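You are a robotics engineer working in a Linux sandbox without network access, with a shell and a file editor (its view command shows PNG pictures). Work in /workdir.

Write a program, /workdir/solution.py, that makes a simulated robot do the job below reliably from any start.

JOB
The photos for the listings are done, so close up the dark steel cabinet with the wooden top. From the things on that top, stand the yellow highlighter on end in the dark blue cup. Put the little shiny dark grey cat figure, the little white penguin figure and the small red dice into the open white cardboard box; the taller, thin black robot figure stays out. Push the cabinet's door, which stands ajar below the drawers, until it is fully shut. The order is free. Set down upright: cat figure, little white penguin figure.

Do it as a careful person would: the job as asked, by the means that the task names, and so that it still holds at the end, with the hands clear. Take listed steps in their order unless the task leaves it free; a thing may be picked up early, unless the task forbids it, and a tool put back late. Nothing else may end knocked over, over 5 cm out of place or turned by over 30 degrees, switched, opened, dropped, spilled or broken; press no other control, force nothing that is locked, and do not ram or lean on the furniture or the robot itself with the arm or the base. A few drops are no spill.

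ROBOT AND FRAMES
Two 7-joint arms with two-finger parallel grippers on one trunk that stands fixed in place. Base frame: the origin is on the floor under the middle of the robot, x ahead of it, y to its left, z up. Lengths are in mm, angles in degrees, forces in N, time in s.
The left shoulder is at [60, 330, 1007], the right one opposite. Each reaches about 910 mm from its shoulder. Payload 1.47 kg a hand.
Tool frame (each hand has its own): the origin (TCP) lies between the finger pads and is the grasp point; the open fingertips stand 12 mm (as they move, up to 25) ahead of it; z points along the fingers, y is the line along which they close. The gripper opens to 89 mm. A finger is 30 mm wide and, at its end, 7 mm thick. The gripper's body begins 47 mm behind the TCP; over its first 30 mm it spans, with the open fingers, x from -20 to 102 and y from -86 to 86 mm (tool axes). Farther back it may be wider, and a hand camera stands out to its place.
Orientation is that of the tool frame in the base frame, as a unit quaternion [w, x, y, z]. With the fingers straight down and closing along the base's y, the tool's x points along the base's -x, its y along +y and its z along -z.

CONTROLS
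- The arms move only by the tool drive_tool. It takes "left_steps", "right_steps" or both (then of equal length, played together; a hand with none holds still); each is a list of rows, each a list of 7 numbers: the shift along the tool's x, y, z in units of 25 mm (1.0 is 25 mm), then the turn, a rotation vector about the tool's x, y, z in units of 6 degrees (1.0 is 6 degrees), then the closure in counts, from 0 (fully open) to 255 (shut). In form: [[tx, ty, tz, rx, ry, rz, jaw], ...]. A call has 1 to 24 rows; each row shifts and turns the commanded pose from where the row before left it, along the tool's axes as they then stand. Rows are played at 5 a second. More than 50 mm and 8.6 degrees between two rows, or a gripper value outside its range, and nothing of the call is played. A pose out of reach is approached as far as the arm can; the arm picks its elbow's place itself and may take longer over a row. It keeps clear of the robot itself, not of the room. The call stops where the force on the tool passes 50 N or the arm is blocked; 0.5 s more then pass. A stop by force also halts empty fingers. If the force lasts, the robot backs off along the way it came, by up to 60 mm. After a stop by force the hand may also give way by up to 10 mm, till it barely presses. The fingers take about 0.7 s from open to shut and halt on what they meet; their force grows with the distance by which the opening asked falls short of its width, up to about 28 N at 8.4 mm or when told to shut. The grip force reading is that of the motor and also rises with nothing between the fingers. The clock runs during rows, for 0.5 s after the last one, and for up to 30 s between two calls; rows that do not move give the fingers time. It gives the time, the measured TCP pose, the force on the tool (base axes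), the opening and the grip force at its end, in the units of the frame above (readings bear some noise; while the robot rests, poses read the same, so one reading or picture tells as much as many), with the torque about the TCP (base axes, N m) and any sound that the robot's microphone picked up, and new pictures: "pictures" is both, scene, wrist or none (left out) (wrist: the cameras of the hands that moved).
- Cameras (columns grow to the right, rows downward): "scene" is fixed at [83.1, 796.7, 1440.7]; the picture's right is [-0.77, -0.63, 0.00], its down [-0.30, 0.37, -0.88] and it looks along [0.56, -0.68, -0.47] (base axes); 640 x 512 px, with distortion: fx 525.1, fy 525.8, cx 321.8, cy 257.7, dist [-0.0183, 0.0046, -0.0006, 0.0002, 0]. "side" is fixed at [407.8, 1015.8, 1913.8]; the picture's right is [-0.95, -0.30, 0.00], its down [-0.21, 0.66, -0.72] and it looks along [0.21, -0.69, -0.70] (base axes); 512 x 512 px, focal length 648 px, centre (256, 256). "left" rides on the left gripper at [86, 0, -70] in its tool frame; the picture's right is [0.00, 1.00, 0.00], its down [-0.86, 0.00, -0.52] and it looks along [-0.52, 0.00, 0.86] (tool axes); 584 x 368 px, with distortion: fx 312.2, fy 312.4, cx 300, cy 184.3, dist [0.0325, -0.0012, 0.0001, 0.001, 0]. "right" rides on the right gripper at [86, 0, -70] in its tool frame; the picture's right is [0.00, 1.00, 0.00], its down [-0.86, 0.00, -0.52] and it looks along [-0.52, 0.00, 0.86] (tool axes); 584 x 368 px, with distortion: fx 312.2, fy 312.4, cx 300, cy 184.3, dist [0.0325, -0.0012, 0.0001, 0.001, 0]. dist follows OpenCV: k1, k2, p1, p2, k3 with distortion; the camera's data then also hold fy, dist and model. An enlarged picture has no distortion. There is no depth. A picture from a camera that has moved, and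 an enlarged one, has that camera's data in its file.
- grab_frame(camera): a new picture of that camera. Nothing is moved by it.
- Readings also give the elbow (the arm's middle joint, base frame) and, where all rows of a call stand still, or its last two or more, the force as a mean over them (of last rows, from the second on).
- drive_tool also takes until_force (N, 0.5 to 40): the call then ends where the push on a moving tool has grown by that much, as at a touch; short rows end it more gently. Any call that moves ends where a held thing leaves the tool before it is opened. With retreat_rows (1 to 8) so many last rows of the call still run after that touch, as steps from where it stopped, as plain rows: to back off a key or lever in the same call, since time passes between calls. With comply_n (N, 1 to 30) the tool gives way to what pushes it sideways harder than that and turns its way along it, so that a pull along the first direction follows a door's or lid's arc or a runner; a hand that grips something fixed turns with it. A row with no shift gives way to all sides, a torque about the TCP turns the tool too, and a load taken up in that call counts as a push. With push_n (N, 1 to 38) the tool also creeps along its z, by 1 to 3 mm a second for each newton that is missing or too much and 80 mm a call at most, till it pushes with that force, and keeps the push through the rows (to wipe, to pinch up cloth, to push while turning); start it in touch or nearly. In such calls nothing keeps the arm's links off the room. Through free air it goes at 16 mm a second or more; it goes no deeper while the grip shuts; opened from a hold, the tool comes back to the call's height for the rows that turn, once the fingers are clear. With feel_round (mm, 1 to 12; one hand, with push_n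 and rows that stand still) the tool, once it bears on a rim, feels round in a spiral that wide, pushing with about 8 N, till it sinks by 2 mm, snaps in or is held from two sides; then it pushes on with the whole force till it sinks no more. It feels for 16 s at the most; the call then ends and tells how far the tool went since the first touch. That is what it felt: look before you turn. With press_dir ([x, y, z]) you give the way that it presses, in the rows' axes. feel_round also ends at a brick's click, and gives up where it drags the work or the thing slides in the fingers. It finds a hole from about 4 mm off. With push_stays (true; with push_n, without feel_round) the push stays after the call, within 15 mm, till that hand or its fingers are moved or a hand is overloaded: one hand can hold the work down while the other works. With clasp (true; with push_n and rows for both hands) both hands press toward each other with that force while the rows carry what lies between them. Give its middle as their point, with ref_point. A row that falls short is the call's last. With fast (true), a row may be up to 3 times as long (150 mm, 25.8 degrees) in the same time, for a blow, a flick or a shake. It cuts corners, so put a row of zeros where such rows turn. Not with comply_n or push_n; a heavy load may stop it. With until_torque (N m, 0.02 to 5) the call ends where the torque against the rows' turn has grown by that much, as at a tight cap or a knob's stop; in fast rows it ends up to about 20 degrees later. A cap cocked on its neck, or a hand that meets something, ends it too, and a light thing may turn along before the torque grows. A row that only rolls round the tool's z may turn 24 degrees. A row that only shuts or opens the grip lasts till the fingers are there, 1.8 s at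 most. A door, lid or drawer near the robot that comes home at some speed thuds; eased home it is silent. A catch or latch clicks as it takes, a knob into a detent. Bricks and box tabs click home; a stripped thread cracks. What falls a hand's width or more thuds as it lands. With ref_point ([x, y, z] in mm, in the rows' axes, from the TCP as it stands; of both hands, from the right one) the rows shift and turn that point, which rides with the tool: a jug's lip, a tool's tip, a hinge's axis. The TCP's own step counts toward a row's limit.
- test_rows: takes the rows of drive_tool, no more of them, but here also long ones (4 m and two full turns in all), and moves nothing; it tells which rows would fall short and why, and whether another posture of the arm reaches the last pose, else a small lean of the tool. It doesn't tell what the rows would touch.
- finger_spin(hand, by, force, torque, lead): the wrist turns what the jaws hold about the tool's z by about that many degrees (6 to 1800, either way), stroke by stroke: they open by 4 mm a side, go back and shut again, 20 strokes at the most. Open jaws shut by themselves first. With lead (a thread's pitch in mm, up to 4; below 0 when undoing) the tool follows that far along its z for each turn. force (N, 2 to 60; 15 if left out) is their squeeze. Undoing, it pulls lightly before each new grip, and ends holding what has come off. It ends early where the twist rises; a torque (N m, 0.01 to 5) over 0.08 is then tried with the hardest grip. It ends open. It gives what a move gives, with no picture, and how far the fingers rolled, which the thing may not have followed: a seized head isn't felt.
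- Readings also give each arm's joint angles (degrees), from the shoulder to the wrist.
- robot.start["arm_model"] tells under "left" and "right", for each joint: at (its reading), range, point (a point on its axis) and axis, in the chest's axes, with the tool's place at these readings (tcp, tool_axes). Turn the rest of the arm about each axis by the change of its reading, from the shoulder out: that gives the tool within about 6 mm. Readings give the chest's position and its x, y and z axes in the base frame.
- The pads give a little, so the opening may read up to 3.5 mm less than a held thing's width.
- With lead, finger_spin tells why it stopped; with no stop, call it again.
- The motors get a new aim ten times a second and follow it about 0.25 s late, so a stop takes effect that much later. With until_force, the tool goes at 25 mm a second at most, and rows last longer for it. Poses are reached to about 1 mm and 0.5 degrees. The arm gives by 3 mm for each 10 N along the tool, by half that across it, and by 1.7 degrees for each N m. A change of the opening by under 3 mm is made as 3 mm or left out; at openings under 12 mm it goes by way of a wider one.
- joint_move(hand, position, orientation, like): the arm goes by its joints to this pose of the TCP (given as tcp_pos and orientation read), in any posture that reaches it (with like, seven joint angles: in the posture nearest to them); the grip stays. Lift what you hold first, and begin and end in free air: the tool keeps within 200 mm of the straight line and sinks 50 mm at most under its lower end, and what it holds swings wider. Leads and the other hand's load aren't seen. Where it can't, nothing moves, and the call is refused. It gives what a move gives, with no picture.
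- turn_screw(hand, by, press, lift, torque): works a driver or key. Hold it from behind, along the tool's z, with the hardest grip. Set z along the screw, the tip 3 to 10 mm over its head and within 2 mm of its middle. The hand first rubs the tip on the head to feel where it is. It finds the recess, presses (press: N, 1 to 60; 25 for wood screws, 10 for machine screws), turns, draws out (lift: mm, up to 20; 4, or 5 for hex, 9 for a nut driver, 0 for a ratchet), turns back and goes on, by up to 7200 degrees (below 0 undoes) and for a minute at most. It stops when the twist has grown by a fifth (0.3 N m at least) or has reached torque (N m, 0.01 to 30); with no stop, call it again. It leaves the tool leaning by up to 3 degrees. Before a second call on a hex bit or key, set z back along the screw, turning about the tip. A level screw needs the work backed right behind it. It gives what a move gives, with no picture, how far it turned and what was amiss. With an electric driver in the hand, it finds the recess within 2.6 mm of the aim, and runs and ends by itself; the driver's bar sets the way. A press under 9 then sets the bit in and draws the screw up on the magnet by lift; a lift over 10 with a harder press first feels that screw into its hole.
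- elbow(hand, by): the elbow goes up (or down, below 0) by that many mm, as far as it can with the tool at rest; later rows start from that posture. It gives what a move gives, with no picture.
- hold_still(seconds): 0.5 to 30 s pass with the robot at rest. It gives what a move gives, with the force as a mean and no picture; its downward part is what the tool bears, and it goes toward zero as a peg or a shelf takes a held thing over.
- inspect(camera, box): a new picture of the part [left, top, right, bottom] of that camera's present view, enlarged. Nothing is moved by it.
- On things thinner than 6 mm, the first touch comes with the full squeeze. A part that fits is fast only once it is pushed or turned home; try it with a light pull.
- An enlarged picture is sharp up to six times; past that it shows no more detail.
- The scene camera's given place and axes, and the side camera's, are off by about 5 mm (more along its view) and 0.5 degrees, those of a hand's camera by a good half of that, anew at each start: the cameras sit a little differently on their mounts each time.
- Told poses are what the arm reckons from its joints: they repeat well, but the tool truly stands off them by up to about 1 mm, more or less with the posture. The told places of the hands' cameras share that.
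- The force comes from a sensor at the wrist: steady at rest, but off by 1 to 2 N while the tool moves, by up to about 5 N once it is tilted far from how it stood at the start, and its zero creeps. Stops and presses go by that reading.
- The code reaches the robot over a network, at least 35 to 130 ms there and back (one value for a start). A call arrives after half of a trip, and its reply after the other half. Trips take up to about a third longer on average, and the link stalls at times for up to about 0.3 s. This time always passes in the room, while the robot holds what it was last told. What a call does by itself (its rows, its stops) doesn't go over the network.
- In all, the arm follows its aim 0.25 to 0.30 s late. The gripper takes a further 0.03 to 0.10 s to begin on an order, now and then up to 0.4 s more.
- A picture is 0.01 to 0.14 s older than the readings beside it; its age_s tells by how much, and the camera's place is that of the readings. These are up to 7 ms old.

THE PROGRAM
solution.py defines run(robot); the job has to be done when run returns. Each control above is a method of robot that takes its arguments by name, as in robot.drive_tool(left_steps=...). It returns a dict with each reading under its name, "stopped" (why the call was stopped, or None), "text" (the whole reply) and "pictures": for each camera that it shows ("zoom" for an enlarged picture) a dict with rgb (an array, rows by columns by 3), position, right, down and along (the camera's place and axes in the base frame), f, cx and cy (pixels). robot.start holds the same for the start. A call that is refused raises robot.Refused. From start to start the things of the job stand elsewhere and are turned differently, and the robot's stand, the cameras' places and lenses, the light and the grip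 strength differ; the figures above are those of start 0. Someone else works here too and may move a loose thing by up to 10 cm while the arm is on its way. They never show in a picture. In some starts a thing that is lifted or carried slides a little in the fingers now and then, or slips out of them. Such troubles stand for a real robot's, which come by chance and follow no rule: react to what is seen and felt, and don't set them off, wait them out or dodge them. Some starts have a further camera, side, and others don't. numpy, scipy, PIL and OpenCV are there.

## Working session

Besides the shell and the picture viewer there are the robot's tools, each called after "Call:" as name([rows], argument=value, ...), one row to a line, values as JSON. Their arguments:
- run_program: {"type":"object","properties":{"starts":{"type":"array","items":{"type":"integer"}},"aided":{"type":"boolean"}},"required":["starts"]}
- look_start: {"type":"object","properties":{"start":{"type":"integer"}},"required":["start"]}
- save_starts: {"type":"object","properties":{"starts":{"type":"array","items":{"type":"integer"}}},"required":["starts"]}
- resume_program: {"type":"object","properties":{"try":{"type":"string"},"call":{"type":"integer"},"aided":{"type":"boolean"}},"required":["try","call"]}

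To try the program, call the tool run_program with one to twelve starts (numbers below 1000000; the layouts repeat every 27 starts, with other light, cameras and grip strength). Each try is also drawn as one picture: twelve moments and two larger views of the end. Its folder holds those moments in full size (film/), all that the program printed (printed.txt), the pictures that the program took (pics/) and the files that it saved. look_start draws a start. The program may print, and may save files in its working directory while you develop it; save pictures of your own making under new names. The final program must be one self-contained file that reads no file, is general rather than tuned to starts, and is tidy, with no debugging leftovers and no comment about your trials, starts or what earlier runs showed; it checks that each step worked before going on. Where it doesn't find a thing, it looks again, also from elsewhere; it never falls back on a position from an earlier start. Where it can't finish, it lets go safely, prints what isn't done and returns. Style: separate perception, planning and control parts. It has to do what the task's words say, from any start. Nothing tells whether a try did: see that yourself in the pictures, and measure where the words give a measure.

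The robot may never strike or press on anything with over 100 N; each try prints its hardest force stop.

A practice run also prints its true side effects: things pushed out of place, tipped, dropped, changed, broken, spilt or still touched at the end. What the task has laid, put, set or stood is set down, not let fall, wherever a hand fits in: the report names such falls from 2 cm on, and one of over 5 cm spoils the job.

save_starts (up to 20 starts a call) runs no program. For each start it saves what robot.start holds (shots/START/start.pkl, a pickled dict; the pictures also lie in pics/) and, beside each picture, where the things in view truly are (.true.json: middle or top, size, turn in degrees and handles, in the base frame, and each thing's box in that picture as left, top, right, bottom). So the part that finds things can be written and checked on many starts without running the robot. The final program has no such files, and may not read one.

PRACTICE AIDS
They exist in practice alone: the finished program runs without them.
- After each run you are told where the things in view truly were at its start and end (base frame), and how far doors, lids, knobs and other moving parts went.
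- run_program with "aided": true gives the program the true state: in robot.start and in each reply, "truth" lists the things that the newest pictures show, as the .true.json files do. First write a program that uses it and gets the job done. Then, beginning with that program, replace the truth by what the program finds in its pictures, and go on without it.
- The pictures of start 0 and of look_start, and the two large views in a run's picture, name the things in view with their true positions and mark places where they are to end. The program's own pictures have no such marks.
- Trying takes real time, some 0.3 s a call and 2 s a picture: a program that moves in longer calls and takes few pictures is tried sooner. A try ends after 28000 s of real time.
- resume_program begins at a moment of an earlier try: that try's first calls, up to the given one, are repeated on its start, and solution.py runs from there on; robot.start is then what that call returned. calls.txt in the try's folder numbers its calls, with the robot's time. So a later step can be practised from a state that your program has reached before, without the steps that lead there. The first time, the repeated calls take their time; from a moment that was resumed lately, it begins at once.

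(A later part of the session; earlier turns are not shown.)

```bash
cd /workdir && cat src/50_job*
```

```text
# ======================================================================================
# THE JOB
# ======================================================================================

class Drift(Setback):
    """A thing was seen somewhat off its expected place; its new pose is known."""


class Job:
    ORDER = (PEN, DICE, PENGUIN, CAT)
    MOST_ATTEMPTS = 6  # for each thing in each round
    GUARD = 8.0  # N: no descent goes on against more
    DOOR_LOOKOUTS = (((-110, -330, DOOR_TOP), 600, 10), ((-110, -400, DOOR_TOP), 450, 25))

    def __init__(self, robot):
        self.rig = Rig(robot)
        self.eyes = Eyes(self.rig)
        self.world, self.box_home, self.is_stale, self.door_is_shut = None, None, True, False

    # ---- Getting about.

    def go(self, hand, postures):
        """Bring the arm into the first of the postures that it finds a free way to. Returns its index."""
        rig, space = self.rig, Space(self.world, hand)
        for index in sorted({0, 1, len(postures) // 3, 2 * len(postures) // 3} & set(range(len(postures)))):
            path = free_path(space, rig.postures[hand], postures[index], rig.opening(hand), rig.loads[hand])
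            if path is not None:
                rig.run_through(hand, path)
                return index
        raise Setback(f"the {hand} arm finds no free way")

    def park(self, hand):
        if np.abs(self.rig.postures[hand] - PARKED[hand]).max() > 0.1:
            self.go(hand, [PARKED[hand]])

    def travel(self, hand, postures):
        """Like go, with the other arm out of the way and empty jaws shut."""
        self.park(other_hand(hand))
        self.rig.set_opening(hand, 0)
        return self.go(hand, postures)

    # ---- Looking.

    def look(self, hand, target, distance, slant, **aim):
        """Views of the target: one from the hand's camera, or none if the arm cannot get it there."""
        postures = viewpoints(Space(self.world.with_idle_arm_parked(hand), hand), target, distance, slant, **aim)
        if not len(postures):
            return []
        self.travel(hand, postures)
        return [self.eyes.view(hand)]

    def find_furniture(self):
        """Find the cabinet in the start's pictures, or else in more that are taken with the hands turned."""
        views = [self.eyes.view(*item) for item in self.rig.robot.start["pictures"].items()]
        for swing in (25, -50, 25):
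            self.world = world_from(views, self.rig.postures)
            if self.world:
                return
            for hand in HANDS:
                self.rig.reach(hand, [self.rig.pose(hand) @ turn("z", swing)])
            views = [self.eyes.view(camera) for camera in self.rig.cameras]
        raise Setback("the cabinet is nowhere to be seen")

    def scout(self):
        """The hand that is nearer to the middle of the top."""
        centre = apply(self.world.cabinet, SURFACE.mean(0))
        return min(HANDS, key=lambda hand: norm(SHOULDER[hand] - centre))

    def survey(self, thorough):
        """Look over the top and into the box and the cup, ever more closely, till nothing is missing."""
        world, hand, views = self.world, self.scout(), []
        for looks in survey_stages(world, thorough):
            for look in looks:
                views += self.look(hand, *look)
            world.cabinet = find_cabinet(views, world.cabinet).pose
            world.things = things_on_top(views, world)
            if BOX in world.things and set(world.missing()) & set(GOALS):
                self.look_into_box(hand)
            if CUP in world.things and PEN in world.missing():
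                self.look_into_cup(hand)
            if not world.missing():
                return

    def examine(self, name):
        """Look at a figure closely, from two sides."""
        views, spot = [], middle(name, self.world.things[name])
        for slant, aside in ((12, -50), (35, 50)):
            views += self.look(self.scout(), spot, 200, slant, aside=aside, raised=9)
        pose = examined(name, views, self.world)
        if pose is None:
            raise Setback(f"the {name} is not where it was")
        self.world.things[name] = pose

    def look_into_box(self, hand):
        views, centre = [], self.world.things[BOX][:3, 3]
        for aside in (-50, 50):
            views += self.look(hand, centre, 250, 22, aside=aside, raised=9)
        check_box(views, self.world)

    def look_into_cup(self, hand):
        world, cup = self.world, self.world.things[CUP]
        world.forget(PEN)
        for slant, aside in ((5, 0), (28, 60), (28, -60), (20, 0)):
            for view in self.look(hand, cup[:3, 3] + CUP_HEIGHT * UP, 190, slant, aside=aside, raised=9):
                if shows_pen_in_cup(view, world):
                    world.things[PEN] = cup @ shift(z=CUP_FLOOR)
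                    return

    def find_container(self, hand, container):
        """Look for the cup or the box, with a thing in the hand, after it has been moved."""
        world, views = self.world, self.eyes.fixed_views()
        for distance in (260, 380):
            views += self.look(hand, world.things[container][:3, 3], distance, 30, raised=9)
            others = world.with_things({name: pose for name, pose in world.things.items()
                                        if name not in world.contents(container)})
            for fit in sightings(container, views, others)[:1]:
                world.things = {**others.things, container: fit.pose}
                if container == BOX and set(world.missing()) & set(GOALS):
                    self.look_into_box(hand)
                    world.things.setdefault(BOX, fit.pose)
                return

    # ---- Picking and placing.

    def check_grip(self, move):
        if not self.rig.holds_something(move.hand):
            raise Setback(f"the {move.name} is not in the hand")

    def descend(self, hand, way, stops, name):
        """Go down the way from stop to stop, looking each time whether the named thing is still there.

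        Returns the way, shifted to where the thing was seen from the upper stops.
        """
        world = self.world
        for stop in stops:
            self.rig.reach(hand, [way[stop]], pace=5, until_force=self.GUARD)
            before, seen = world.things[name], tracked(name, [self.eyes.view(hand)], world)
            is_high = stop >= len(way) - 2
            if seen is None or displacement(name, before, seen) > (25 if is_high else 9):
                raise Setback(f"the {name} is not where it was")
            if is_high:
                world.things[name] = seen
                if displacement(name, before, seen) > 7:
                    raise Drift(f"the {name} is a little off")
                way = moved(way, middle(name, seen) - middle(name, before))
        return way

    def pick(self, move):
        rig, hand, name = self.rig, move.hand, move.name
        take = select(move.takes, self.travel(hand, move.takes.high))
        way = take.way
        try:
            rig.set_opening(hand, take.opening)
            way = self.descend(hand, way, [4, 3, 2, 1], name)
            rig.reach(hand, way[:1], pace=4, until_force=self.GUARD)
            rig.set_opening(hand, 0)
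            way = safe_lift(self.world, move, take, way)
            self.world.forget(name)
            self.world.held = name
            rig.loads[hand] = placed(np.linalg.inv(move.grip), SHAPES[name].spheres)
        finally:
            rig.withdraw(hand, way)
        self.check_grip(move)

    def set_down(self, move, rests):
        """Set the held thing down at its goal, or at one of the rests on the top if any are given."""
        rig, world, hand, name = self.rig, self.world, move.hand, move.name
        puts = plan_puts(world, move, rig.opening(hand) + 9, rests)
        put = select(puts, self.travel(hand, puts.high))
        self.check_grip(move)
        way = put.way
        try:
            if rests:
                rig.reach(hand, way[:1:-1], pace=5, until_force=self.GUARD)
            else:
                way = self.descend(hand, way, [4, 3], GOALS[name])
            rig.follow(hand, [way[1]], pace=5, until_force=4)
            rig.touch(hand, moved(way[0], -1.5 * UP), force=4, pace=1.2)
            self.check_grip(move)
            rig.set_opening(hand, put.opening)
            rig.loads[hand] = world.held = None
            world.things[name] = moved(put.thing, (way[0] - put.way[0])[:3, 3])
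        finally:
            rig.withdraw(hand, way)

    def place(self, move):
        """Set the held thing down as planned, or if that keeps failing on a free spot of the top."""
        hand, name, has_moved = move.hand, move.name, False
        for attempt in range(7):
            try:
                if attempt > 4:
                    return self.set_down(move, upright_rests(self.world, name) + lying_rests(self.world, name))
                if has_moved:
                    self.find_container(hand, GOALS[name])
                return self.set_down(move, [] if move.rest is None else [move.rest])
            except Setback as setback:
                self.check_grip(move)
                has_moved = not isinstance(setback, Drift)
        raise Setback(f"there is no place for the {name}")

    def let_go(self):
        """Leave the hands empty. What one still holds is lowered till it rests on something."""
        rig = self.rig
        for hand in HANDS:
            above = rig.pose(hand)
            if rig.holds_something(hand) and rig.touch(hand, moved(above, (TOP - above[2, 3]) * UP), force=4, pace=3):
                rig.set_opening(hand, rig.opening(hand) + 14)
                rig.withdraw(hand, above[None])
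            rig.loads[hand] = self.world.held = None

    def slide(self, slide):
        """Push a small thing along, or draw the box by a wall, and see where it has got to."""
        rig, world, hand, name = self.rig, self.world, slide.hand, slide.name
        self.travel(hand, [slide.posture])
        rig.set_opening(hand, slide.opening)
        _, end, start, above = self.descend(hand, slide.way[::-1], [3], name)
        things = world.slid(name, slide.travel).things
        if name == BOX and self.box_home is None:
            self.box_home = world.things[BOX][:3, 3]
        world.forget(name)
        self.is_stale = True
        try:
            rig.reach(hand, [start], pace=4, until_force=self.GUARD)
            rig.set_opening(hand, 0)
            rig.reach(hand, [end], pace=4, until_force=1.5 * self.GUARD)
        finally:
            rig.set_opening(hand, slide.opening)
            rig.follow(hand, [moved(rig.pose(hand), (above - start)[:3, 3])], pace=11)
        if name == BOX:
            world.things, self.is_stale = things, False
            self.look_into_box(hand)

    def box_is_away(self):
        """Whether the box has been drawn from its place, and not been seen back there."""
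        if self.box_home is None:
            return False
        return BOX in self.world.missing() or norm(self.world.things[BOX][:3, 3] - self.box_home) > 32

    def put_box_back(self):
        world = self.world
        for _ in range(3):
            try:
                if self.box_is_away() and BOX in world.missing():
                    self.survey(thorough=True)
                if self.box_is_away() and BOX in world.things and (slide := plan_haul_to(world, self.box_home)):
                    self.slide(slide)
            except Setback as setback:
                print(f"Looking again, since {setback}")
                world.forget(BOX)

    def advance(self, name, thorough):
        """Bring the thing one move nearer to its goal, and look at the outcome. Returns whether there is a way on."""
        world, goal, needed = self.world, GOALS[name], {name, CUP, BOX}
        if self.is_stale or needed & set(world.missing()):
            self.survey(thorough)
            self.is_stale = False
        if needed & set(world.missing()) or world.is_stowed(name):
            return False
        if name in FIGURES:
            self.examine(name)
            if world.is_stowed(name):
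                return False
        if move := plan_move(world, name) or plan_fetch(world, name):
            self.pick(move)
            self.place(move)
            if name in world.contents(goal):
                (self.look_into_cup if goal == CUP else self.look_into_box)(move.hand)
        elif slide := plan_slide(world, name):
            self.slide(slide)
        else:
            print(f"No hand can bring the {name} into the {goal} from where it is")
            return False
        return True

    def stow(self, name, thorough):
        for _ in range(self.MOST_ATTEMPTS):
            try:
                if self.world.is_stowed(name) or not self.advance(name, thorough):
                    return
            except Drift:
                continue
            except Setback as setback:
                print(f"Looking again, since {setback}")
                self.let_go()
                self.world.forget(name)
                self.is_stale = True

    # ---- The door.

    def look_at_door(self):
        """The angle at which the door is seen to stand ajar, or None."""
        views = []
        for spot, distance, slant in self.DOOR_LOOKOUTS:
            views += self.look(self.scout(), apply(self.world.cabinet, spot), distance, slant)
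        return find_door_angle(views, self.world.cabinet)

    def push_door(self):
        """Push the door till it stops. Returns whether it latched, or stopped flush with the cabinet's front."""
        rig, pushes, inward = self.rig, door_pushes(self.world), self.world.cabinet[:3, 0]
        if not pushes:
            raise Setback("no hand reaches the door")
        hand = pushes[0].hand
        pushes = [push for push in pushes if push.hand == hand]
        push = pushes[self.travel(hand, [push.posture for push in pushes])]
        heard_before = len(rig.sounds)
        try:
            rig.reach(hand, push.descent, pace=5, slack=12, until_force=15)
            try:
                rig.reach(hand, push.swing[:-1], pace=5, slack=12, until_force=25)
                stopped = rig.follow(hand, [push.swing[-1], moved(push.swing[-1], 15 * inward)], pace=2, until_force=12)
                gap = (push.swing[-1] - rig.pose(hand))[:3, 3] @ inward
            finally:
                rig.follow(hand, [push.swing[2], push.descent[-1]], pace=20)
        finally:
            rig.withdraw(hand, np.array(push.descent[::-1]))
        return any("click" in sound for sound in rig.sounds[heard_before:]) or (stopped and abs(gap) < 8)

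    def shut_door(self):
        world = self.world
        for _ in range(4):
            try:
                world.door_angle = self.look_at_door() or max(world.door_angle, 8.0)
                if self.push_door():
                    world.door_angle = 0.0
                    self.door_is_shut = self.look_at_door() is None
                if self.door_is_shut:
                    return
            except Setback as setback:
                print(f"Trying the door again, since {setback}")

    # ---- All of it.

    def work(self):
        self.find_furniture()
        for thorough in (False, True, True):
            self.is_stale = True
            for name in self.ORDER:
                self.stow(name, thorough)
            self.put_box_back()
        self.shut_door()
        for hand in HANDS:
            self.park(hand)

    def undone(self):
        faults = {f"the {name} is not in the {goal} as asked": not (self.world and self.world.is_stowed(name))
                  for name, goal in GOALS.items()}
        faults["the box is not back in its place"] = self.box_is_away()
        faults["the door is not shut"] = not self.door_is_shut
        return [fault for fault, is_so in faults.items() if is_so]


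def run(robot):
    job = Job(robot)
    try:
        job.work()
    except Setback as setback:
        print(f"Stopped, since {setback}")
    print("Not done: " + "; ".join(job.undone()) if job.undone() else "All done.")
```

```bash
cd /workdir && ls runs/027_start2345 && ls runs/027_start2345/pics | head -30 && ls runs/027_start2345/pics | wc -l && sed -n 1,40p runs/027_start2345/calls.txt && wc -l runs/027_start2345/calls.txt
```

```text
calls.txt
film
film.png
pics
printed.txt
solution.py
000_left.json
000_left.png
000_right.json
000_right.png
000_scene.json
000_scene.png
000_side.json
000_side.png
017_left.json
017_left.png
020_left.json
020_left.png
025_left.json
025_left.png
034_left.json
034_left.png
036_left.json
036_left.png
038_left.json
038_left.png
041_left.json
041_left.png
058_left.json
058_left.png
060_left.json
060_left.png
074_left.json
074_left.png
080_left.json
080_left.png
508
1 2.0 s joint_move
2 4.1 s joint_move
3 5.3 s joint_move
4 6.8 s joint_move
5 8.9 s joint_move
6 10.3 s drive_tool
7 11.6 s joint_move
8 12.9 s joint_move
9 14.2 s joint_move
10 15.5 s joint_move
11 16.9 s joint_move
12 18.1 s joint_move
13 19.5 s joint_move
14 19.5 s grab_frame
15 20.8 s joint_move
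16 21.8 s joint_move
17 21.9 s grab_frame
18 23.3 s joint_move
19 24.6 s joint_move
20 25.9 s joint_move
21 26.0 s grab_frame
22 32.0 s joint_move
23 33.3 s joint_move
24 34.5 s joint_move
25 35.7 s joint_move
26 36.9 s drive_tool
27 37.7 s drive_tool
28 37.7 s grab_frame
29 39.6 s drive_tool
30 39.7 s grab_frame
31 41.4 s drive_tool
32 41.5 s grab_frame
33 42.8 s drive_tool
34 42.8 s grab_frame
35 44.1 s drive_tool
36 45.6 s drive_tool
37 48.2 s drive_tool
38 49.8 s joint_move
39 51.0 s joint_move
40 52.3 s joint_move
1253 runs/027_start2345/calls.txt
```

```bash
cd /workdir && cat src/34_grasps.py src/40_control.py
```

```text
# ---- Grips and set-downs.

# Ways to hold a thing: the tool's pose in its frame, the height of the pinched point on its axis and a cost;
# with the opening that lets it go.
Grips = namedtuple("Grips", "tool height cost release")
# Ways to stand at a thing: its pose, the tool's poses from there up into free air, the index of the grip,
# the jaws' opening, a cost, and the arm's postures below and above.
Stances = namedtuple("Stances", "thing way grip opening cost low high")
Move = namedtuple("Move", "name hand grip takes rest cost")
WAY_STEPS = np.array([0, 0.12, 0.3, 0.6, 1])
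RELAY_COST = 3.0


def select(rows, index):
    return type(rows)(*(field[index] for field in rows))


def ranked(*parts):
    """The feasible stances of all parts, the cheapest first."""
    every = Stances(*map(np.concatenate, zip(*parts)))
    return select(every, np.argsort(every.cost)[:np.isfinite(every.cost).sum()])


def lone_spaces(world, *names):
    """The room for each arm as it goes for the named things, with the other arm parked."""
    return [Space(world.with_idle_arm_parked(hand), hand, without=names) for hand in HANDS]


def low_grip(tilt, height):
    """Leaning tool poses that have the origin in the middle of the pads, `height` above their lowest corner."""
    c, s = np.cos(np.radians(tilt)), np.abs(np.sin(np.radians(tilt)))
    ahead = (np.minimum(height * c / np.maximum(s, 1e-6), (2 * PAD_HALF_WIDTH - height * s) / c) - height * s / c) / 2
    x = (PAD_HALF_WIDTH - height * s - ahead * c) * np.where(tilt < 0, -1, 1)
    return leaning(tilt) @ shift(x, 0, height * c - ahead * s - fingertip(16))


def grips_for(name):
    shape, grips, tilts = SHAPES[name], [], (0, 15, 25, 34, 41, 48, 55)
    for tilt, rise in product(tilts, (0, 4.5) if name == DICE else ()):
        grips.append((shift(z=9.5 + rise) @ low_grip(tilt, 8.0), 9.5, rise / 5 + 0.4 * (tilt / 45) ** 2))
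    for tilt, (rank, height) in product(tilts, enumerate(shape.standing_holds)):
        tool = shift(z=height) @ leaning(tilt) @ shift(8 * min(1, tilt / 25), 0, 8 - fingertip(16))
        grips.append((tool, height, 0.33 * rank + 0.4 * (tilt / 45) ** 2))
    for height, tilt, side in product(shape.lying_holds, (-38, -20, 0, 20, 35, 48, 60), (-90, 90)):
        tool = shift(z=height) @ turn("y", -side) @ low_grip(tilt, shape.lying_height - 1.0)
        cost = 2.0 * (height < PEN_CAP) if name == PEN else 1.0 + 1.5 * (tilt < -30) + 4.0 * (height > shape.length / 2)
        grips.append((tool, height, cost))
    return Grips(*map(np.array, zip(*grips)), shape.release_opening)


def single_grip(tool, release):
    return Grips(tool[None], None, np.zeros(1), release)


def look_alikes(name, pose):
    """Poses of a resting thing that are all the same to the jaws."""
    if name in FIGURES and is_upright(pose):
        return pose @ turn("z", np.arange(0, 360, 10))
    return pose @ turn("z", np.arange(0, 360, 90 if name == DICE else 180))


def ways_up(hand, name, things, tools, lift):
    """Tool poses that rise by `lift`; near the end of the arm's reach they swing back about the thing's foot."""
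    ends = np.einsum("nij,ej->nei", things[:, :3], [(0, 0, 0, 1), (0, 0, SHAPES[name].length, 1)])
    foot = np.where(np.abs(things[:, 2:3, 2]) > 0.5, ends[np.arange(len(ends)), ends[..., 2].argmin(1)], ends.mean(1))
    outward = heading(foot - SHOULDER[hand])
    frame = shift(*foot.T) @ turn("z", outward)
    local = turn("z", -outward) @ moved(tools, -foot)
    swing = np.clip(0.25 * (wrist_distance(hand, moved(tools, lift)) - 600), 0, 25)
    return np.stack([moved(frame @ turn("y", -swing * f ** 2) @ local, f * lift) for f in WAY_STEPS], 1)


def stances(space, name, things, grip, cost, grips, opening, floor, lift, group=0, tries=24):
    """The best few stances for each grip and group, out of the thing's candidate poses with the given grips."""
    tools, cost = things @ grips.tool[grip], cost.astype(float)
    reach, group = wrist_distance(space.hand, tools), grip + len(grips.cost) * np.broadcast_to(group, grip.shape)
    cost += 1.5 * shortfall(-reach, -590, -MOST_WRIST_DISTANCE) + shortfall(reach, 280, 170)
    keep = np.flatnonzero(np.isfinite(cost) & (tools[:, 2, 2] < -0.2))

    def narrowed(extra):
        cost[keep] += extra
        return keep[np.isfinite(cost[keep])]

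    for spheres, wanted, least in ((pad_spheres(16)[::7], 0.1, 0.0), (housing_spheres(opening), 10, 4)):
        heights = tools[keep, 2, :3] @ spheres[:, :3].T + tools[keep, 2, 3:] - spheres[:, 3]
        keep = narrowed(shortfall(heights.min(1) - floor, wanted, least))
    keep = narrowed(2.5 * shortfall(gripper_gap(tools[keep], opening, space.obstacles), 12, 3))
    swept = closing_spheres(opening)
    keep = keep[least_gap(space.obstacles, carried(tools[keep], swept), swept[:, 3]) > 2]
    keep = best_of_groups(keep, cost, group, 3 * tries)
    way = ways_up(space.hand, name, things[keep], tools[keep], lift(things[keep], tools[keep]))
    gaps = gripper_gap(way.reshape(-1, 4, 4), opening, space.obstacles).reshape(-1, len(WAY_STEPS))
    total = cost[keep] - 2.5 * shortfall(gaps[:, 0], 12, 3) + 2.5 * shortfall(gaps.min(1), 12, 3)
    spheres, held = SHAPES[name].spheres, way @ np.linalg.inv(grips.tool[grip[keep]])[:, None]
    room = least_gap(space.obstacles, carried(held.reshape(-1, 4, 4), spheres), spheres[:, 3]).reshape(gaps.shape)
    total += shortfall(room.min(1) - np.minimum(room[:, 0], 8), 0, -4)
    best = best_of_groups(np.flatnonzero(np.isfinite(total)), total, group[keep], tries)
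    extra, low, high = space.postures(way[best, 0], way[best, -2], way[best, -1])
    chosen = keep[best]
    return ranked(Stances(things[chosen], way[best], grip[chosen], np.full(len(best), opening),
                          total[best] + extra, low, high))


def best_of_groups(index, cost, group, count):
    index = index[np.lexsort((cost[index], group[index]))]
    rank = np.arange(len(index)) - np.searchsorted(group[index], group[index])
    return index[rank < count]


def straight_up(_, tools):
    """Offsets that lift the tools, drawing leaning ones back a little."""
    return 74 * (UP - 0.3 * tools[:, :3, 2] * (1, 1, 0))


def out_of_cup(things, _):
    """Offsets that draw the highlighter out with its lower end well inside the rim."""
    axis = things[:, :3, 2] * np.sign(things[:, 2:3, 2])
    return 124 * (UP + 0.4 * axis * (1, 1, 0))


def takes(world, space, name, grips):
    """Stances that pick the thing up.

    Jaws that close askew on the dice or the highlighter turn it about the pinched point. On a thing that
    lies, they may also close a little rolled about its axis.
    """
    pose, alike = world.things[name], look_alikes(name, world.things[name])
    boxed, spheres, found = name in world.contents(BOX), SHAPES[name].spheres, []
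    opening, floor = SHAPES[name].take_opening - 6 * boxed, world.floor_under(name)
    skews = [((-24, -12, 0, 12, 24), opening), ((-56, -45, -34, 34, 45, 56), opening + 20)]
    for angles, width in [((0,), opening)] if name in FIGURES else skews:
        rolls = (0, -11, 11) if width == opening and not is_upright(pose) else (0,)
        which, grip, askew, roll = grid(np.arange(len(alike)), np.arange(len(grips.cost)), angles, rolls)
        pinched = pose[:3, 3] + grips.height[grip, None] * pose[:3, 2]
        rolled = moved(alike[which] @ turn("z", roll), -pinched)
        things = shift(*pinched.T) @ shift(z=np.abs(roll) / 5) @ turn("z", askew) @ rolled
        room = least_gap(space.obstacles, carried(things, spheres), spheres[:, 3])
        cost = np.abs(roll) / 5 + np.where(askew == 0, 0, (np.abs(askew) / 22) ** 1.5 + shortfall(room, 10, 2))
        found.append(stances(space, name, things, grip, cost, grips, width, floor, straight_up))
    return ranked(*found)


def fall_cost(height):
    """Cost of letting a thing go above its floor, where the hand does not fit any lower."""
    return height / 7 + 4.0 * (height > 18)


def box_puts(world, space, name, grips):
    """Stances that set the thing down in the box, a few for each part of its floor; finer steps if it is far."""
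    box, spheres = world.things[BOX], SHAPES[name].spheres
    distance = norm(box[:3, 3] - SHOULDER[space.hand])
    step, yaws = (5, np.arange(-56, 57, 8)) if distance > 780 else (10, np.arange(-90, 91, 15))
    spots = np.c_[tuple(grid(np.arange(-60, 61, step), np.arange(-40, 41, step), [0]))]
    spot, yaw, drop = grid(np.arange(len(spots)), yaws, (0, 6, 12, 17, 26) if name == DICE else (0,))
    x, y, _ = apply(box, spots[spot]).T
    things = shift(x, y, TOP + BOX_FLOOR + drop) @ turn("z", yaw + heading(box[:3, 3] - SHOULDER[space.hand]))
    cost = fall_cost(drop) + 2 * shortfall(least_gap(space.obstacles, carried(things, spheres), spheres[:, 3]), 16, 6)
    part = np.unique(np.floor(spots / (3 * step)), axis=0, return_inverse=True)[1].ravel()
    which, grip = grid(np.flatnonzero(np.isfinite(cost)), np.arange(len(grips.cost)))
    leaning_away = turn("z", np.where(grips.tool[:, 0, 2] < -0.1, 180, 0))
    return stances(space, name, things[which] @ leaning_away[grip], grip, cost[which], grips, grips.release,
                   TOP + BOX_FLOOR, straight_up, part[spot[which]], tries=1)


def cup_puts(world, space, grips):
    """Stances that stand the highlighter in the cup, on either end."""
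    shape, wall = SHAPES[PEN], [cup_wall(np.eye(4))]
    flip, lean, foot, drop = grid((0, 1), np.arange(-24, 25, 4), np.arange(-20, 21, 4), (0, 4, 8, 12, 16, 24))
    ends = np.array([np.eye(4), shift(z=shape.length) @ turn("y", 180)])
    rim_of_cap = 8 * np.abs(np.sin(np.radians(lean))) * (1 - flip)
    inside = shift(foot, 0, CUP_FLOOR + drop + rim_of_cap) @ turn("y", lean) @ ends[flip]
    cost = fall_cost(drop) + (lean / 30) ** 2 + (foot / 25) ** 2
    cost += shortfall(least_gap(wall, carried(inside, shape.spheres), shape.spheres[:, 3]), 10, 3)
    which, grip = grid(np.flatnonzero(np.isfinite(cost)), np.arange(len(grips.cost)))
    tools = inside[which] @ grips.tool[grip]
    fit = cost[which] + 2.5 * shortfall(gripper_gap(tools, grips.release, wall), 12, 3)
    best = best_of_groups(np.flatnonzero(np.isfinite(fit)), fit, 100 * grip + lean[which], 1)
    pick, yaw = grid(best, np.arange(0, 360, 12))
    things = shift(*world.things[CUP][:3, 3]) @ turn("z", yaw) @ inside[which[pick]]
    return stances(space, PEN, things, grip[pick], cost[which[pick]], grips, grips.release, TOP + CUP_FLOOR, out_of_cup)


def goal_puts(world, space, name, grips):
    return cup_puts(world, space, grips) if name == PEN else box_puts(world, space, name, grips)


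def free_spots(world, name, count=7):
    """Roomy spots on the top, apart from each other, where a thing can be put down in between."""
    x, y = grid(np.arange(90, 280, 20), np.arange(-200, 320, 20))
    spots = apply(world.cabinet, np.c_[x, y, np.full(len(x), TOP + 20)])
    room = least_gap(Space(world, HANDS[0], without=(name,)).obstacles, spots.T[..., None], np.zeros(1))
    left, right = (norm(spots - SHOULDER[hand]) for hand in HANDS)
    score = np.minimum(room, 110) - 0.15 * np.abs(left - 600) - 0.1 * np.maximum(right - 700, 0) * (right.min() < 700)
    score -= 0.8 * np.maximum(150 - x, 0)
    score[(room < SHAPES[name].length / 2 + 25) | world.is_within(BOX, spots)] = -np.inf
    chosen = []
    while len(chosen) < count and np.isfinite(score.max()):
        chosen.append(spots[score.argmax()])
        score[norm(spots - chosen[-1]) < 65] = -np.inf
    return chosen


def lying_rests(world, name):
    return [lying_pose(name, x, y, direction) for x, y, _ in free_spots(world, name) for direction in range(0, 360, 20)]


def upright_rests(world, name):
    turns = {PEN: (), DICE: (0, 30, 60)}.get(name, (0,))
    return [shift(x, y, TOP) @ turn("z", yaw) for x, y, _ in free_spots(world, name) for yaw in turns]


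def top_puts(space, name, rests, grips):
    """Stances at the resting poses, and the index of each one's pose."""
    alike = [look_alikes(name, pose) for pose in rests]
    things, owner = np.concatenate(alike), np.repeat(np.arange(len(rests)), [len(poses) for poses in alike])
    which, grip = grid(np.arange(len(things)), np.arange(len(grips.cost)))
    opening = max(SHAPES[name].take_opening, grips.release)
    found = stances(space, name, things[which], grip, np.zeros(len(grip)), grips, opening, TOP, straight_up,
                    owner[which], tries=2)
    index = {pose.tobytes(): i for pose, i in zip(things, owner)}
    return found, np.array([index[pose.tobytes()] for pose in found.thing], int)


def cheapest(found, grips, rows=0, row_count=1):
    """Least cost of the stances for each row and grip."""
    cost = np.full((row_count, len(grips.cost)), np.inf)
    np.minimum.at(cost, (rows, found.grip), found.cost)
    return cost


def plan_move(world, name):
    """The next pick and place on the cheapest way to the thing's goal, by way of rests on the top if need be."""
    grips = grips_for(name)
    grip_costs = np.tile(grips.cost, len(HANDS))
    spaces = lone_spaces(world, name)
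    take = [takes(world, space, name, grips) for space in spaces]
    first = np.concatenate([cheapest(found, grips)[0] for found in take]) + grip_costs
    direct = np.concatenate([cheapest(goal_puts(world, space, name, grips), grips)[0] for space in spaces])
    onward, relayed = direct, None
    rests = upright_rests(world, name) + ([] if is_upright(world.things[name]) else lying_rests(world, name))
    if rests and (first + direct).min() > first.min() + RELAY_COST + direct.min():
        puts = [top_puts(space, name, rests, grips) for space in spaces]
        at_rest = np.concatenate([cheapest(found, grips, rows, len(rests)) for found, rows in puts], 1)
        for _ in range(4):
            relayed = at_rest + RELAY_COST + (at_rest + grip_costs + onward).min(1, keepdims=True)
            onward = np.minimum(direct, relayed.min(0))
    best = (first + onward).argmin()
    if not np.isfinite(first[best] + onward[best]):
        return None
    side, grip = divmod(best, len(grips.cost))
    rest = rests[relayed[:, best].argmin()] if onward[best] < direct[best] else None
    return Move(name, HANDS[side], grips.tool[grip], select(take[side], take[side].grip == grip), rest,
                first[best] + onward[best])


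def plan_fetch(world, name):
    """A move that pinches a lying figure from whichever side has room, and lays it on a free spot, or None.

    It turns the figure's head toward the robot as far as it can, since it is easiest to stand up that way.
    """
    if name not in FIGURES or is_upright(world.things[name]):
        return None
    pose, shape, rests, moves = world.things[name], SHAPES[name], lying_rests(world, name), []
    yaw, tilt, along, roll = grid(np.arange(0, 360, 10), (0, 12, 24, 36, 48, 58), (-18, -11, -6, 0, 6, 11, 18),
                                  (-11, 0, 11))
    tools = turn("z", yaw) @ shift(along, 0, np.abs(roll) / 3.5) @ turn("x", roll)
    tools = moved(tools @ low_grip(tilt, shape.lying_height - 1.5), middle(name, pose))
    overlap = np.abs(np.cos(np.radians(yaw - heading(pose[:3, 2])))) * shape.length / 3 + PAD_HALF_WIDTH - np.abs(along)
    cost = np.abs(along) / 4 + tilt / 60 + np.abs(roll) / 6 + shortfall(overlap, 10, 4.5)
    grips, index = Grips(np.linalg.inv(pose) @ tools, None, cost, None), np.arange(len(tools))
    for space in lone_spaces(world, name) if rests else ():
        found = []
        for opening in range(30, 71, 8):
            cost = grips.cost + shortfall(gripper_gap(tools, opening, [balls(placed(pose, shape.spheres))]), 6, 1.5)
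            found.append(stances(space, name, np.tile(pose, (len(tools), 1, 1)), index, cost, grips, opening,
                                 world.floor_under(name), straight_up))
        found = ranked(*found)
        for take in best_of_groups(np.arange(len(found.cost)), found.cost, yaw[found.grip] // 20, 1):
            grip = grips.tool[found.grip[take]]
            puts, rows = top_puts(space, name, rests, single_grip(grip, found.opening[take]))
            outward = heading(puts.thing[:, :3, 3] - SHOULDER[space.hand])
            costs = found.cost[take] + puts.cost + 5 * np.cos(np.radians(heading(puts.thing[:, :3, 2]) - outward))
            moves += [Move(name, space.hand, grip, select(found, [take]), rests[row], cost)
                      for row, cost in zip(rows, costs)]
    return min(moves, key=lambda move: move.cost, default=None)


def safe_lift(world, move, take, way):
    """The way up after the grip. A thing near the top's front edge is brought inward first, where there is room."""
    space, spheres = Space(world, move.hand, without=(move.name,)), SHAPES[move.name].spheres
    from_edge = apply(np.linalg.inv(world.cabinet), middle(move.name, take.thing))[0]
    for inward in np.arange(110 - from_edge, 10, -20):
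        stops = np.r_[moved(way[:1], 6 * UP), moved(way[1:], inward * world.cabinet[:3, 0])]
        poses = np.concatenate([blend(a, b, np.linspace(0, 1, 8)) for a, b in zip(stops, stops[1:])])
        q, reached = solve_postures(move.hand, poses, np.tile(take.low, (len(poses), 1)))
        room = least_gap(space.obstacles, carried(poses @ np.linalg.inv(move.grip), spheres), spheres[:, 3])
        if reached.all() and np.min([room, gripper_gap(poses, 25, space.obstacles), space.arm_gap(q)]) > 10:
            return stops
    return way


def hindrance(name, poses, later):
    """What it costs each of the later stances if the thing stands at each of the poses."""
    spheres, way = SHAPES[name].spheres, later.way.reshape(-1, 4, 4)
    costs = []
    for pose in poses:
        gaps = gripper_gap(way, later.opening[0], [balls(placed(pose, spheres))]).reshape(len(later.cost), -1)
        apart = norm((later.thing[:, :3, 3] - pose[:3, 3])[:, :2])
        costs.append(2.5 * shortfall(gaps.min(1), 12, 3) + 2 * shortfall(apart, 42, 29))
    return np.minimum(costs, 30)


def later_puts(world, name, count=60):
    """The best stances for a thing that goes into the box later on."""
    grips, found = grips_for(name), []
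    for space in lone_spaces(world, name):
        some = box_puts(world, space, name, grips)
        found.append(some._replace(cost=some.cost + grips.cost[some.grip]))
    found = ranked(*found)
    spot = np.unique(np.round(found.thing[:, :2, 3] / 15), axis=0, return_inverse=True)[1].ravel()
    return select(found, np.sort(best_of_groups(np.arange(len(spot)), found.cost, spot, 2))[:count])


def plan_puts(world, move, release, rests):
    """Stances that set the held thing down, the best first: at one of the rests, or without any at its goal.

    In the box they leave room for the things that are still to come.
    """
    space, name = Space(world, move.hand), move.name
    grips = single_grip(move.grip, release)
    if rests:
        found, _ = top_puts(space, name, rests, grips)
        return ranked(found._replace(cost=found.cost + RELAY_COST * (found.thing[:, 2, 2] < 0.9)))
    found = goal_puts(world, space, name, grips)
    if name == PEN or not len(found.cost):
        return found
    later = [(other, later_puts(world, other))
             for other in (DICE, *FIGURES) if other != name and not world.is_stowed(other)]
    later = [(other, puts) for other, puts in later if len(puts.cost)]
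    future = [puts.cost + hindrance(name, found.thing, puts) for _, puts in later]
    if len(later) == 2:
        (second, second_puts), (_, third_puts) = later
        future = [future[0] + (future[1][:, None] + hindrance(second, second_puts.thing, third_puts)).min(2)]
    return ranked(found._replace(cost=found.cost + sum(cost.min(1) for cost in future)))


# ======================================================================================
# CONTROL
# ======================================================================================

class Rig:
    """The robot's controls, in terms of poses and postures."""

    ROW_SHIFT, ROW_TURN, MOST_ROWS, SHUT = 25.0, 6.0, 24, 255
    LONGEST_HOP = np.radians(28)

    def __init__(self, robot):
        self.robot, self.readings, self.postures = robot, {}, {}
        self.cameras, self.sounds = list(robot.start["pictures"]), []
        self.closure = dict.fromkeys(HANDS, 0)
        self.loads = dict.fromkeys(HANDS)  # spheres, in the tool's frame, of what each hand holds
        self.note(robot.start)

    def note(self, reply):
        self.readings.update(reply)
        self.sounds.append(str(reply.get("heard")))
        for hand in HANDS:
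            self.postures[hand] = np.radians(READING_ZERO + READING_SIGN[hand] * self.readings[f"{hand}_joint angles"])

    def call(self, control, **arguments):
        try:
            reply = getattr(self.robot, control)(**arguments)
        except self.robot.Refused as refusal:
            raise Setback(f"{control} was refused: {refusal}") from refusal
        self.note(reply)
        return reply

    def picture(self, camera):
        return self.call("grab_frame", camera=camera)["pictures"][camera]

    def body(self):
        """Spheres that stand in for the arms and what they hold."""
        spheres = []
        for hand, load in self.loads.items():
            gripper = gripper_spheres(self.opening(hand))
            if load is not None:
                gripper = np.r_[gripper, load + (0, 0, 0, 4)]
            spheres.append(arm_spheres(hand, self.postures[hand], gripper))
        return np.concatenate(spheres)

    def pose(self, hand):
        pose = shift(*self.readings[f"{hand}_tcp_pos"])
        pose[:3, :3] = Rotation.from_quat(np.roll(self.readings[f"{hand}_orientation"], -1)).as_matrix()
        return pose

    def opening(self, hand):
        return self.readings[f"{hand}_gripper_width"]

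    def holds_something(self, hand):
        return self.closure[hand] == self.SHUT and self.opening(hand) > 4

    def play(self, hand, rows, **options):
        """Play rows of shifts and turns. Returns why they were stopped, or None."""
        rows = [[float(value) for value in row] + [self.closure[hand]] for row in rows]
        for first in range(0, len(rows), self.MOST_ROWS):
            steps = {f"{hand}_steps": rows[first:first + self.MOST_ROWS]}
            if stopped := self.call("drive_tool", **steps, **options)["stopped"]:
                return stopped
        return None

    def follow(self, hand, poses, pace=16.0, **options):
        """Drive the tool straight from pose to pose, by `pace` mm a row at most."""
        here, rows = self.pose(hand), []
        for pose in poses:
            distance, angle = pose_gap(here, pose)
            count = int(max(distance / pace, angle / 4)) + 1
            for there in blend(here, pose, np.arange(1, count + 1) / count):
                step, here = np.linalg.inv(here) @ there, there
                twist = Rotation.from_matrix(step[:3, :3]).as_rotvec(degrees=True)
                rows.append([*step[:3, 3] / self.ROW_SHIFT, *twist / self.ROW_TURN])
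        return self.play(hand, rows + [np.zeros(6)] * ("until_force" not in options), **options)

    def reach(self, hand, poses, pace=16.0, slack=5.0, **options):
        """Like follow, but the last pose has to be reached."""
        stopped = self.follow(hand, poses, pace, **options)
        distance, angle = pose_gap(self.pose(hand), poses[-1])
        if stopped or max(distance, angle) > slack:
            raise Setback(f"the {hand} hand fell short by {distance:.0f} mm: {stopped or 'out of reach'}")

    def touch(self, hand, pose, force, pace):
        """Ease toward the pose till something resists close to it, or twice at one place. Returns whether it did."""
        stops = [pose]
        while len(stops) < 8 and self.follow(hand, [pose], pace, until_force=force):
            stops.append(self.pose(hand))
            if pose_gap(stops[-1], pose)[0] < 4 or pose_gap(*stops[-2:])[0] < 1.5:
                return True
        return False

    def withdraw(self, hand, way):
        """Rise along what is left of a way that leads up into free air."""
        ahead = way[way[:, 2, 3] > self.pose(hand)[2, 3] + 2]
        return self.follow(hand, ahead, pace=11) if len(ahead) else None

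    def run_through(self, hand, postures):
        """Take the arm through the postures by its joints, in hops short enough to keep to the straight lines."""
        for start, end in zip(postures, postures[1:]):
            for q in np.linspace(start, end, int(np.abs(end - start).max() / self.LONGEST_HOP) + 2)[1:]:
                pose = tool_at(hand, q)
                stopped = self.call("joint_move", hand=hand, position=pose[:3, 3].tolist(),
                                    orientation=np.roll(Rotation.from_matrix(pose[:3, :3]).as_quat(), 1).tolist(),
                                    like=(READING_SIGN[hand] * (np.degrees(q) - READING_ZERO)).tolist())["stopped"]
                centres = arm_centres(hand, link_frames(hand, np.array([q, self.postures[hand]])))
                if stopped or norm((centres[:, 0] - centres[:, 1]).T).max() > 45:
                    raise Setback(f"the {hand} arm left its path: {stopped or 'it took another posture'}")

    def set_opening(self, hand, opening):
        closure = int(np.interp(opening, (0, 18.7, 54.1, 88.9), (self.SHUT, 200, 100, 0)))
        if closure != self.closure[hand]:
            self.closure[hand] = closure
            self.play(hand, [np.zeros(6)])
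```

```bash
cd /workdir && cat > t70.py <<'E'
import glob,os,sys,json,re
import numpy as np, cv2
run=sys.argv[1]
calls=[l.split() for l in open(f'runs/{run}/calls.txt')]
grabs=[int(c[0]) for c in calls if c[-1]=='grab_frame']
pics=sorted([p for p in glob.glob(f'runs/{run}/pics/*.png') if not os.path.basename(p).startswith('000')],key=lambda p:int(os.path.basename(p).split('_')[0]))
print(len(grabs),len(pics))
m=dict(zip(grabs,pics))
s=''.join({'joint_move':'j','drive_tool':'d','grab_frame':'P'}.get(c[-1],'?') for c in calls)
for x in re.finditer('PdPdPdPddd',s):
    print(x.start()+1,x.end(), [os.path.basename(m[x.start()+1+k]) for k in (0,2,4,6)], s[x.end():x.end()+30])
if len(sys.argv)>2:
    ims=[]
    for c in sys.argv[2:]:
        im=cv2.imread(m[int(c)]); cv2.putText(im,c,(5,20),0,0.7,(0,0,255),2); ims.append(im)
    while len(ims)%3: ims.append(np.zeros_like(ims[0]))
    cv2.imwrite('v.png',np.vstack([np.hstack(ims[i:i+3]) for i in range(0,len(ims),3)]))
E
python3 t70.py 027_start2345
```

```text
250 250
28 37 ['034_left.png', '036_left.png', '038_left.png', '041_left.png'] jjjjjjjjjdPdPdddddjjjjjPjjddPd
66 75 ['080_left.png', '083_left.png', '085_left.png', '087_left.png'] jjjPjjjjjjPjjjjjPjjddPdPdPdPdd
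97 106 ['117_left.png', '119_left.png', '122_left.png', '124_left.png'] jjdPdPdddddjjjPjjjjjjjjPjjjjjj
161 170 ['189_left.png', '192_left.png', '194_left.png', '196_left.png'] jjjjjPjjjjjjPjjjjjPjjjjjPjjjjj
334 343 ['376_left.png', '378_left.png', '380_left.png', '382_left.png'] jjdPdPdddddjjjjjPjjjjjjjjPjjjj
431 440 ['477_left.png', '479_left.png', '481_left.png', '483_left.png'] jjjPjjjPjjjjjPjPjjPjjjjPjjjjPj
498 507 ['546_left.png', '548_left.png', '550_left.png', '552_left.png'] jjjPjjjjjjPjjjjjPjPjjPjjjjPjjj
567 576 ['617_left.png', '619_left.png', '621_left.png', '624_left.png'] jjjPjjjjjjPjjjjjPjPjjPjjjjPjjj
636 645 ['688_left.png', '690_left.png', '692_left.png', '694_left.png'] jjjPjjjPjjjjjPjPjjPjjjjPjjjjPj
704 713 ['758_left.png', '760_left.png', '762_left.png', '764_left.png'] jjjPjjjjjjPjjjjjPjPjjPjjjjPjjj
775 784 ['831_left.png', '833_left.png', '835_left.png', '837_left.png'] jjjjjjPjjjjjjPjjjjjPjPjjPjjjjP
847 856 ['904_left.png', '906_left.png', '908_left.png', '910_left.png'] jjjPjjjjjjPjjjjjPjPjjPjjjjPjjj
915 924 ['974_left.png', '976_left.png', '978_left.png', '980_left.png'] jjjjPjjjjjjPjjjjjPjPjjPjjjjPjj
984 993 ['1044_left.png', '1046_left.png', '1048_left.png', '1050_left.png'] jjjjPjjjjjjPjjjjjPjPjjPjjjjPjj
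1054 1063 ['1115_left.png', '1117_left.png', '1119_left.png', '1121_left.png'] jjjjPjjjjjjPjjjjjPjPjjPjjjjPjj
1124 1133 ['1186_left.png', '1188_left.png', '1190_left.png', '1192_left.png'] jjjjPjjjjjjPjjjjjPjPjjPjjjjPjj
1191 1200 ['1254_left.png', '1256_left.png', '1258_left.png', '1260_left.png'] jjjjPjjjjjjjjPjjjjjjjddddddddd
```

```bash
cd /workdir && python3 t70.py 027_start2345 161 165 167 431 435 437 498 504 573 >/dev/null
```

```text
(no output)
```

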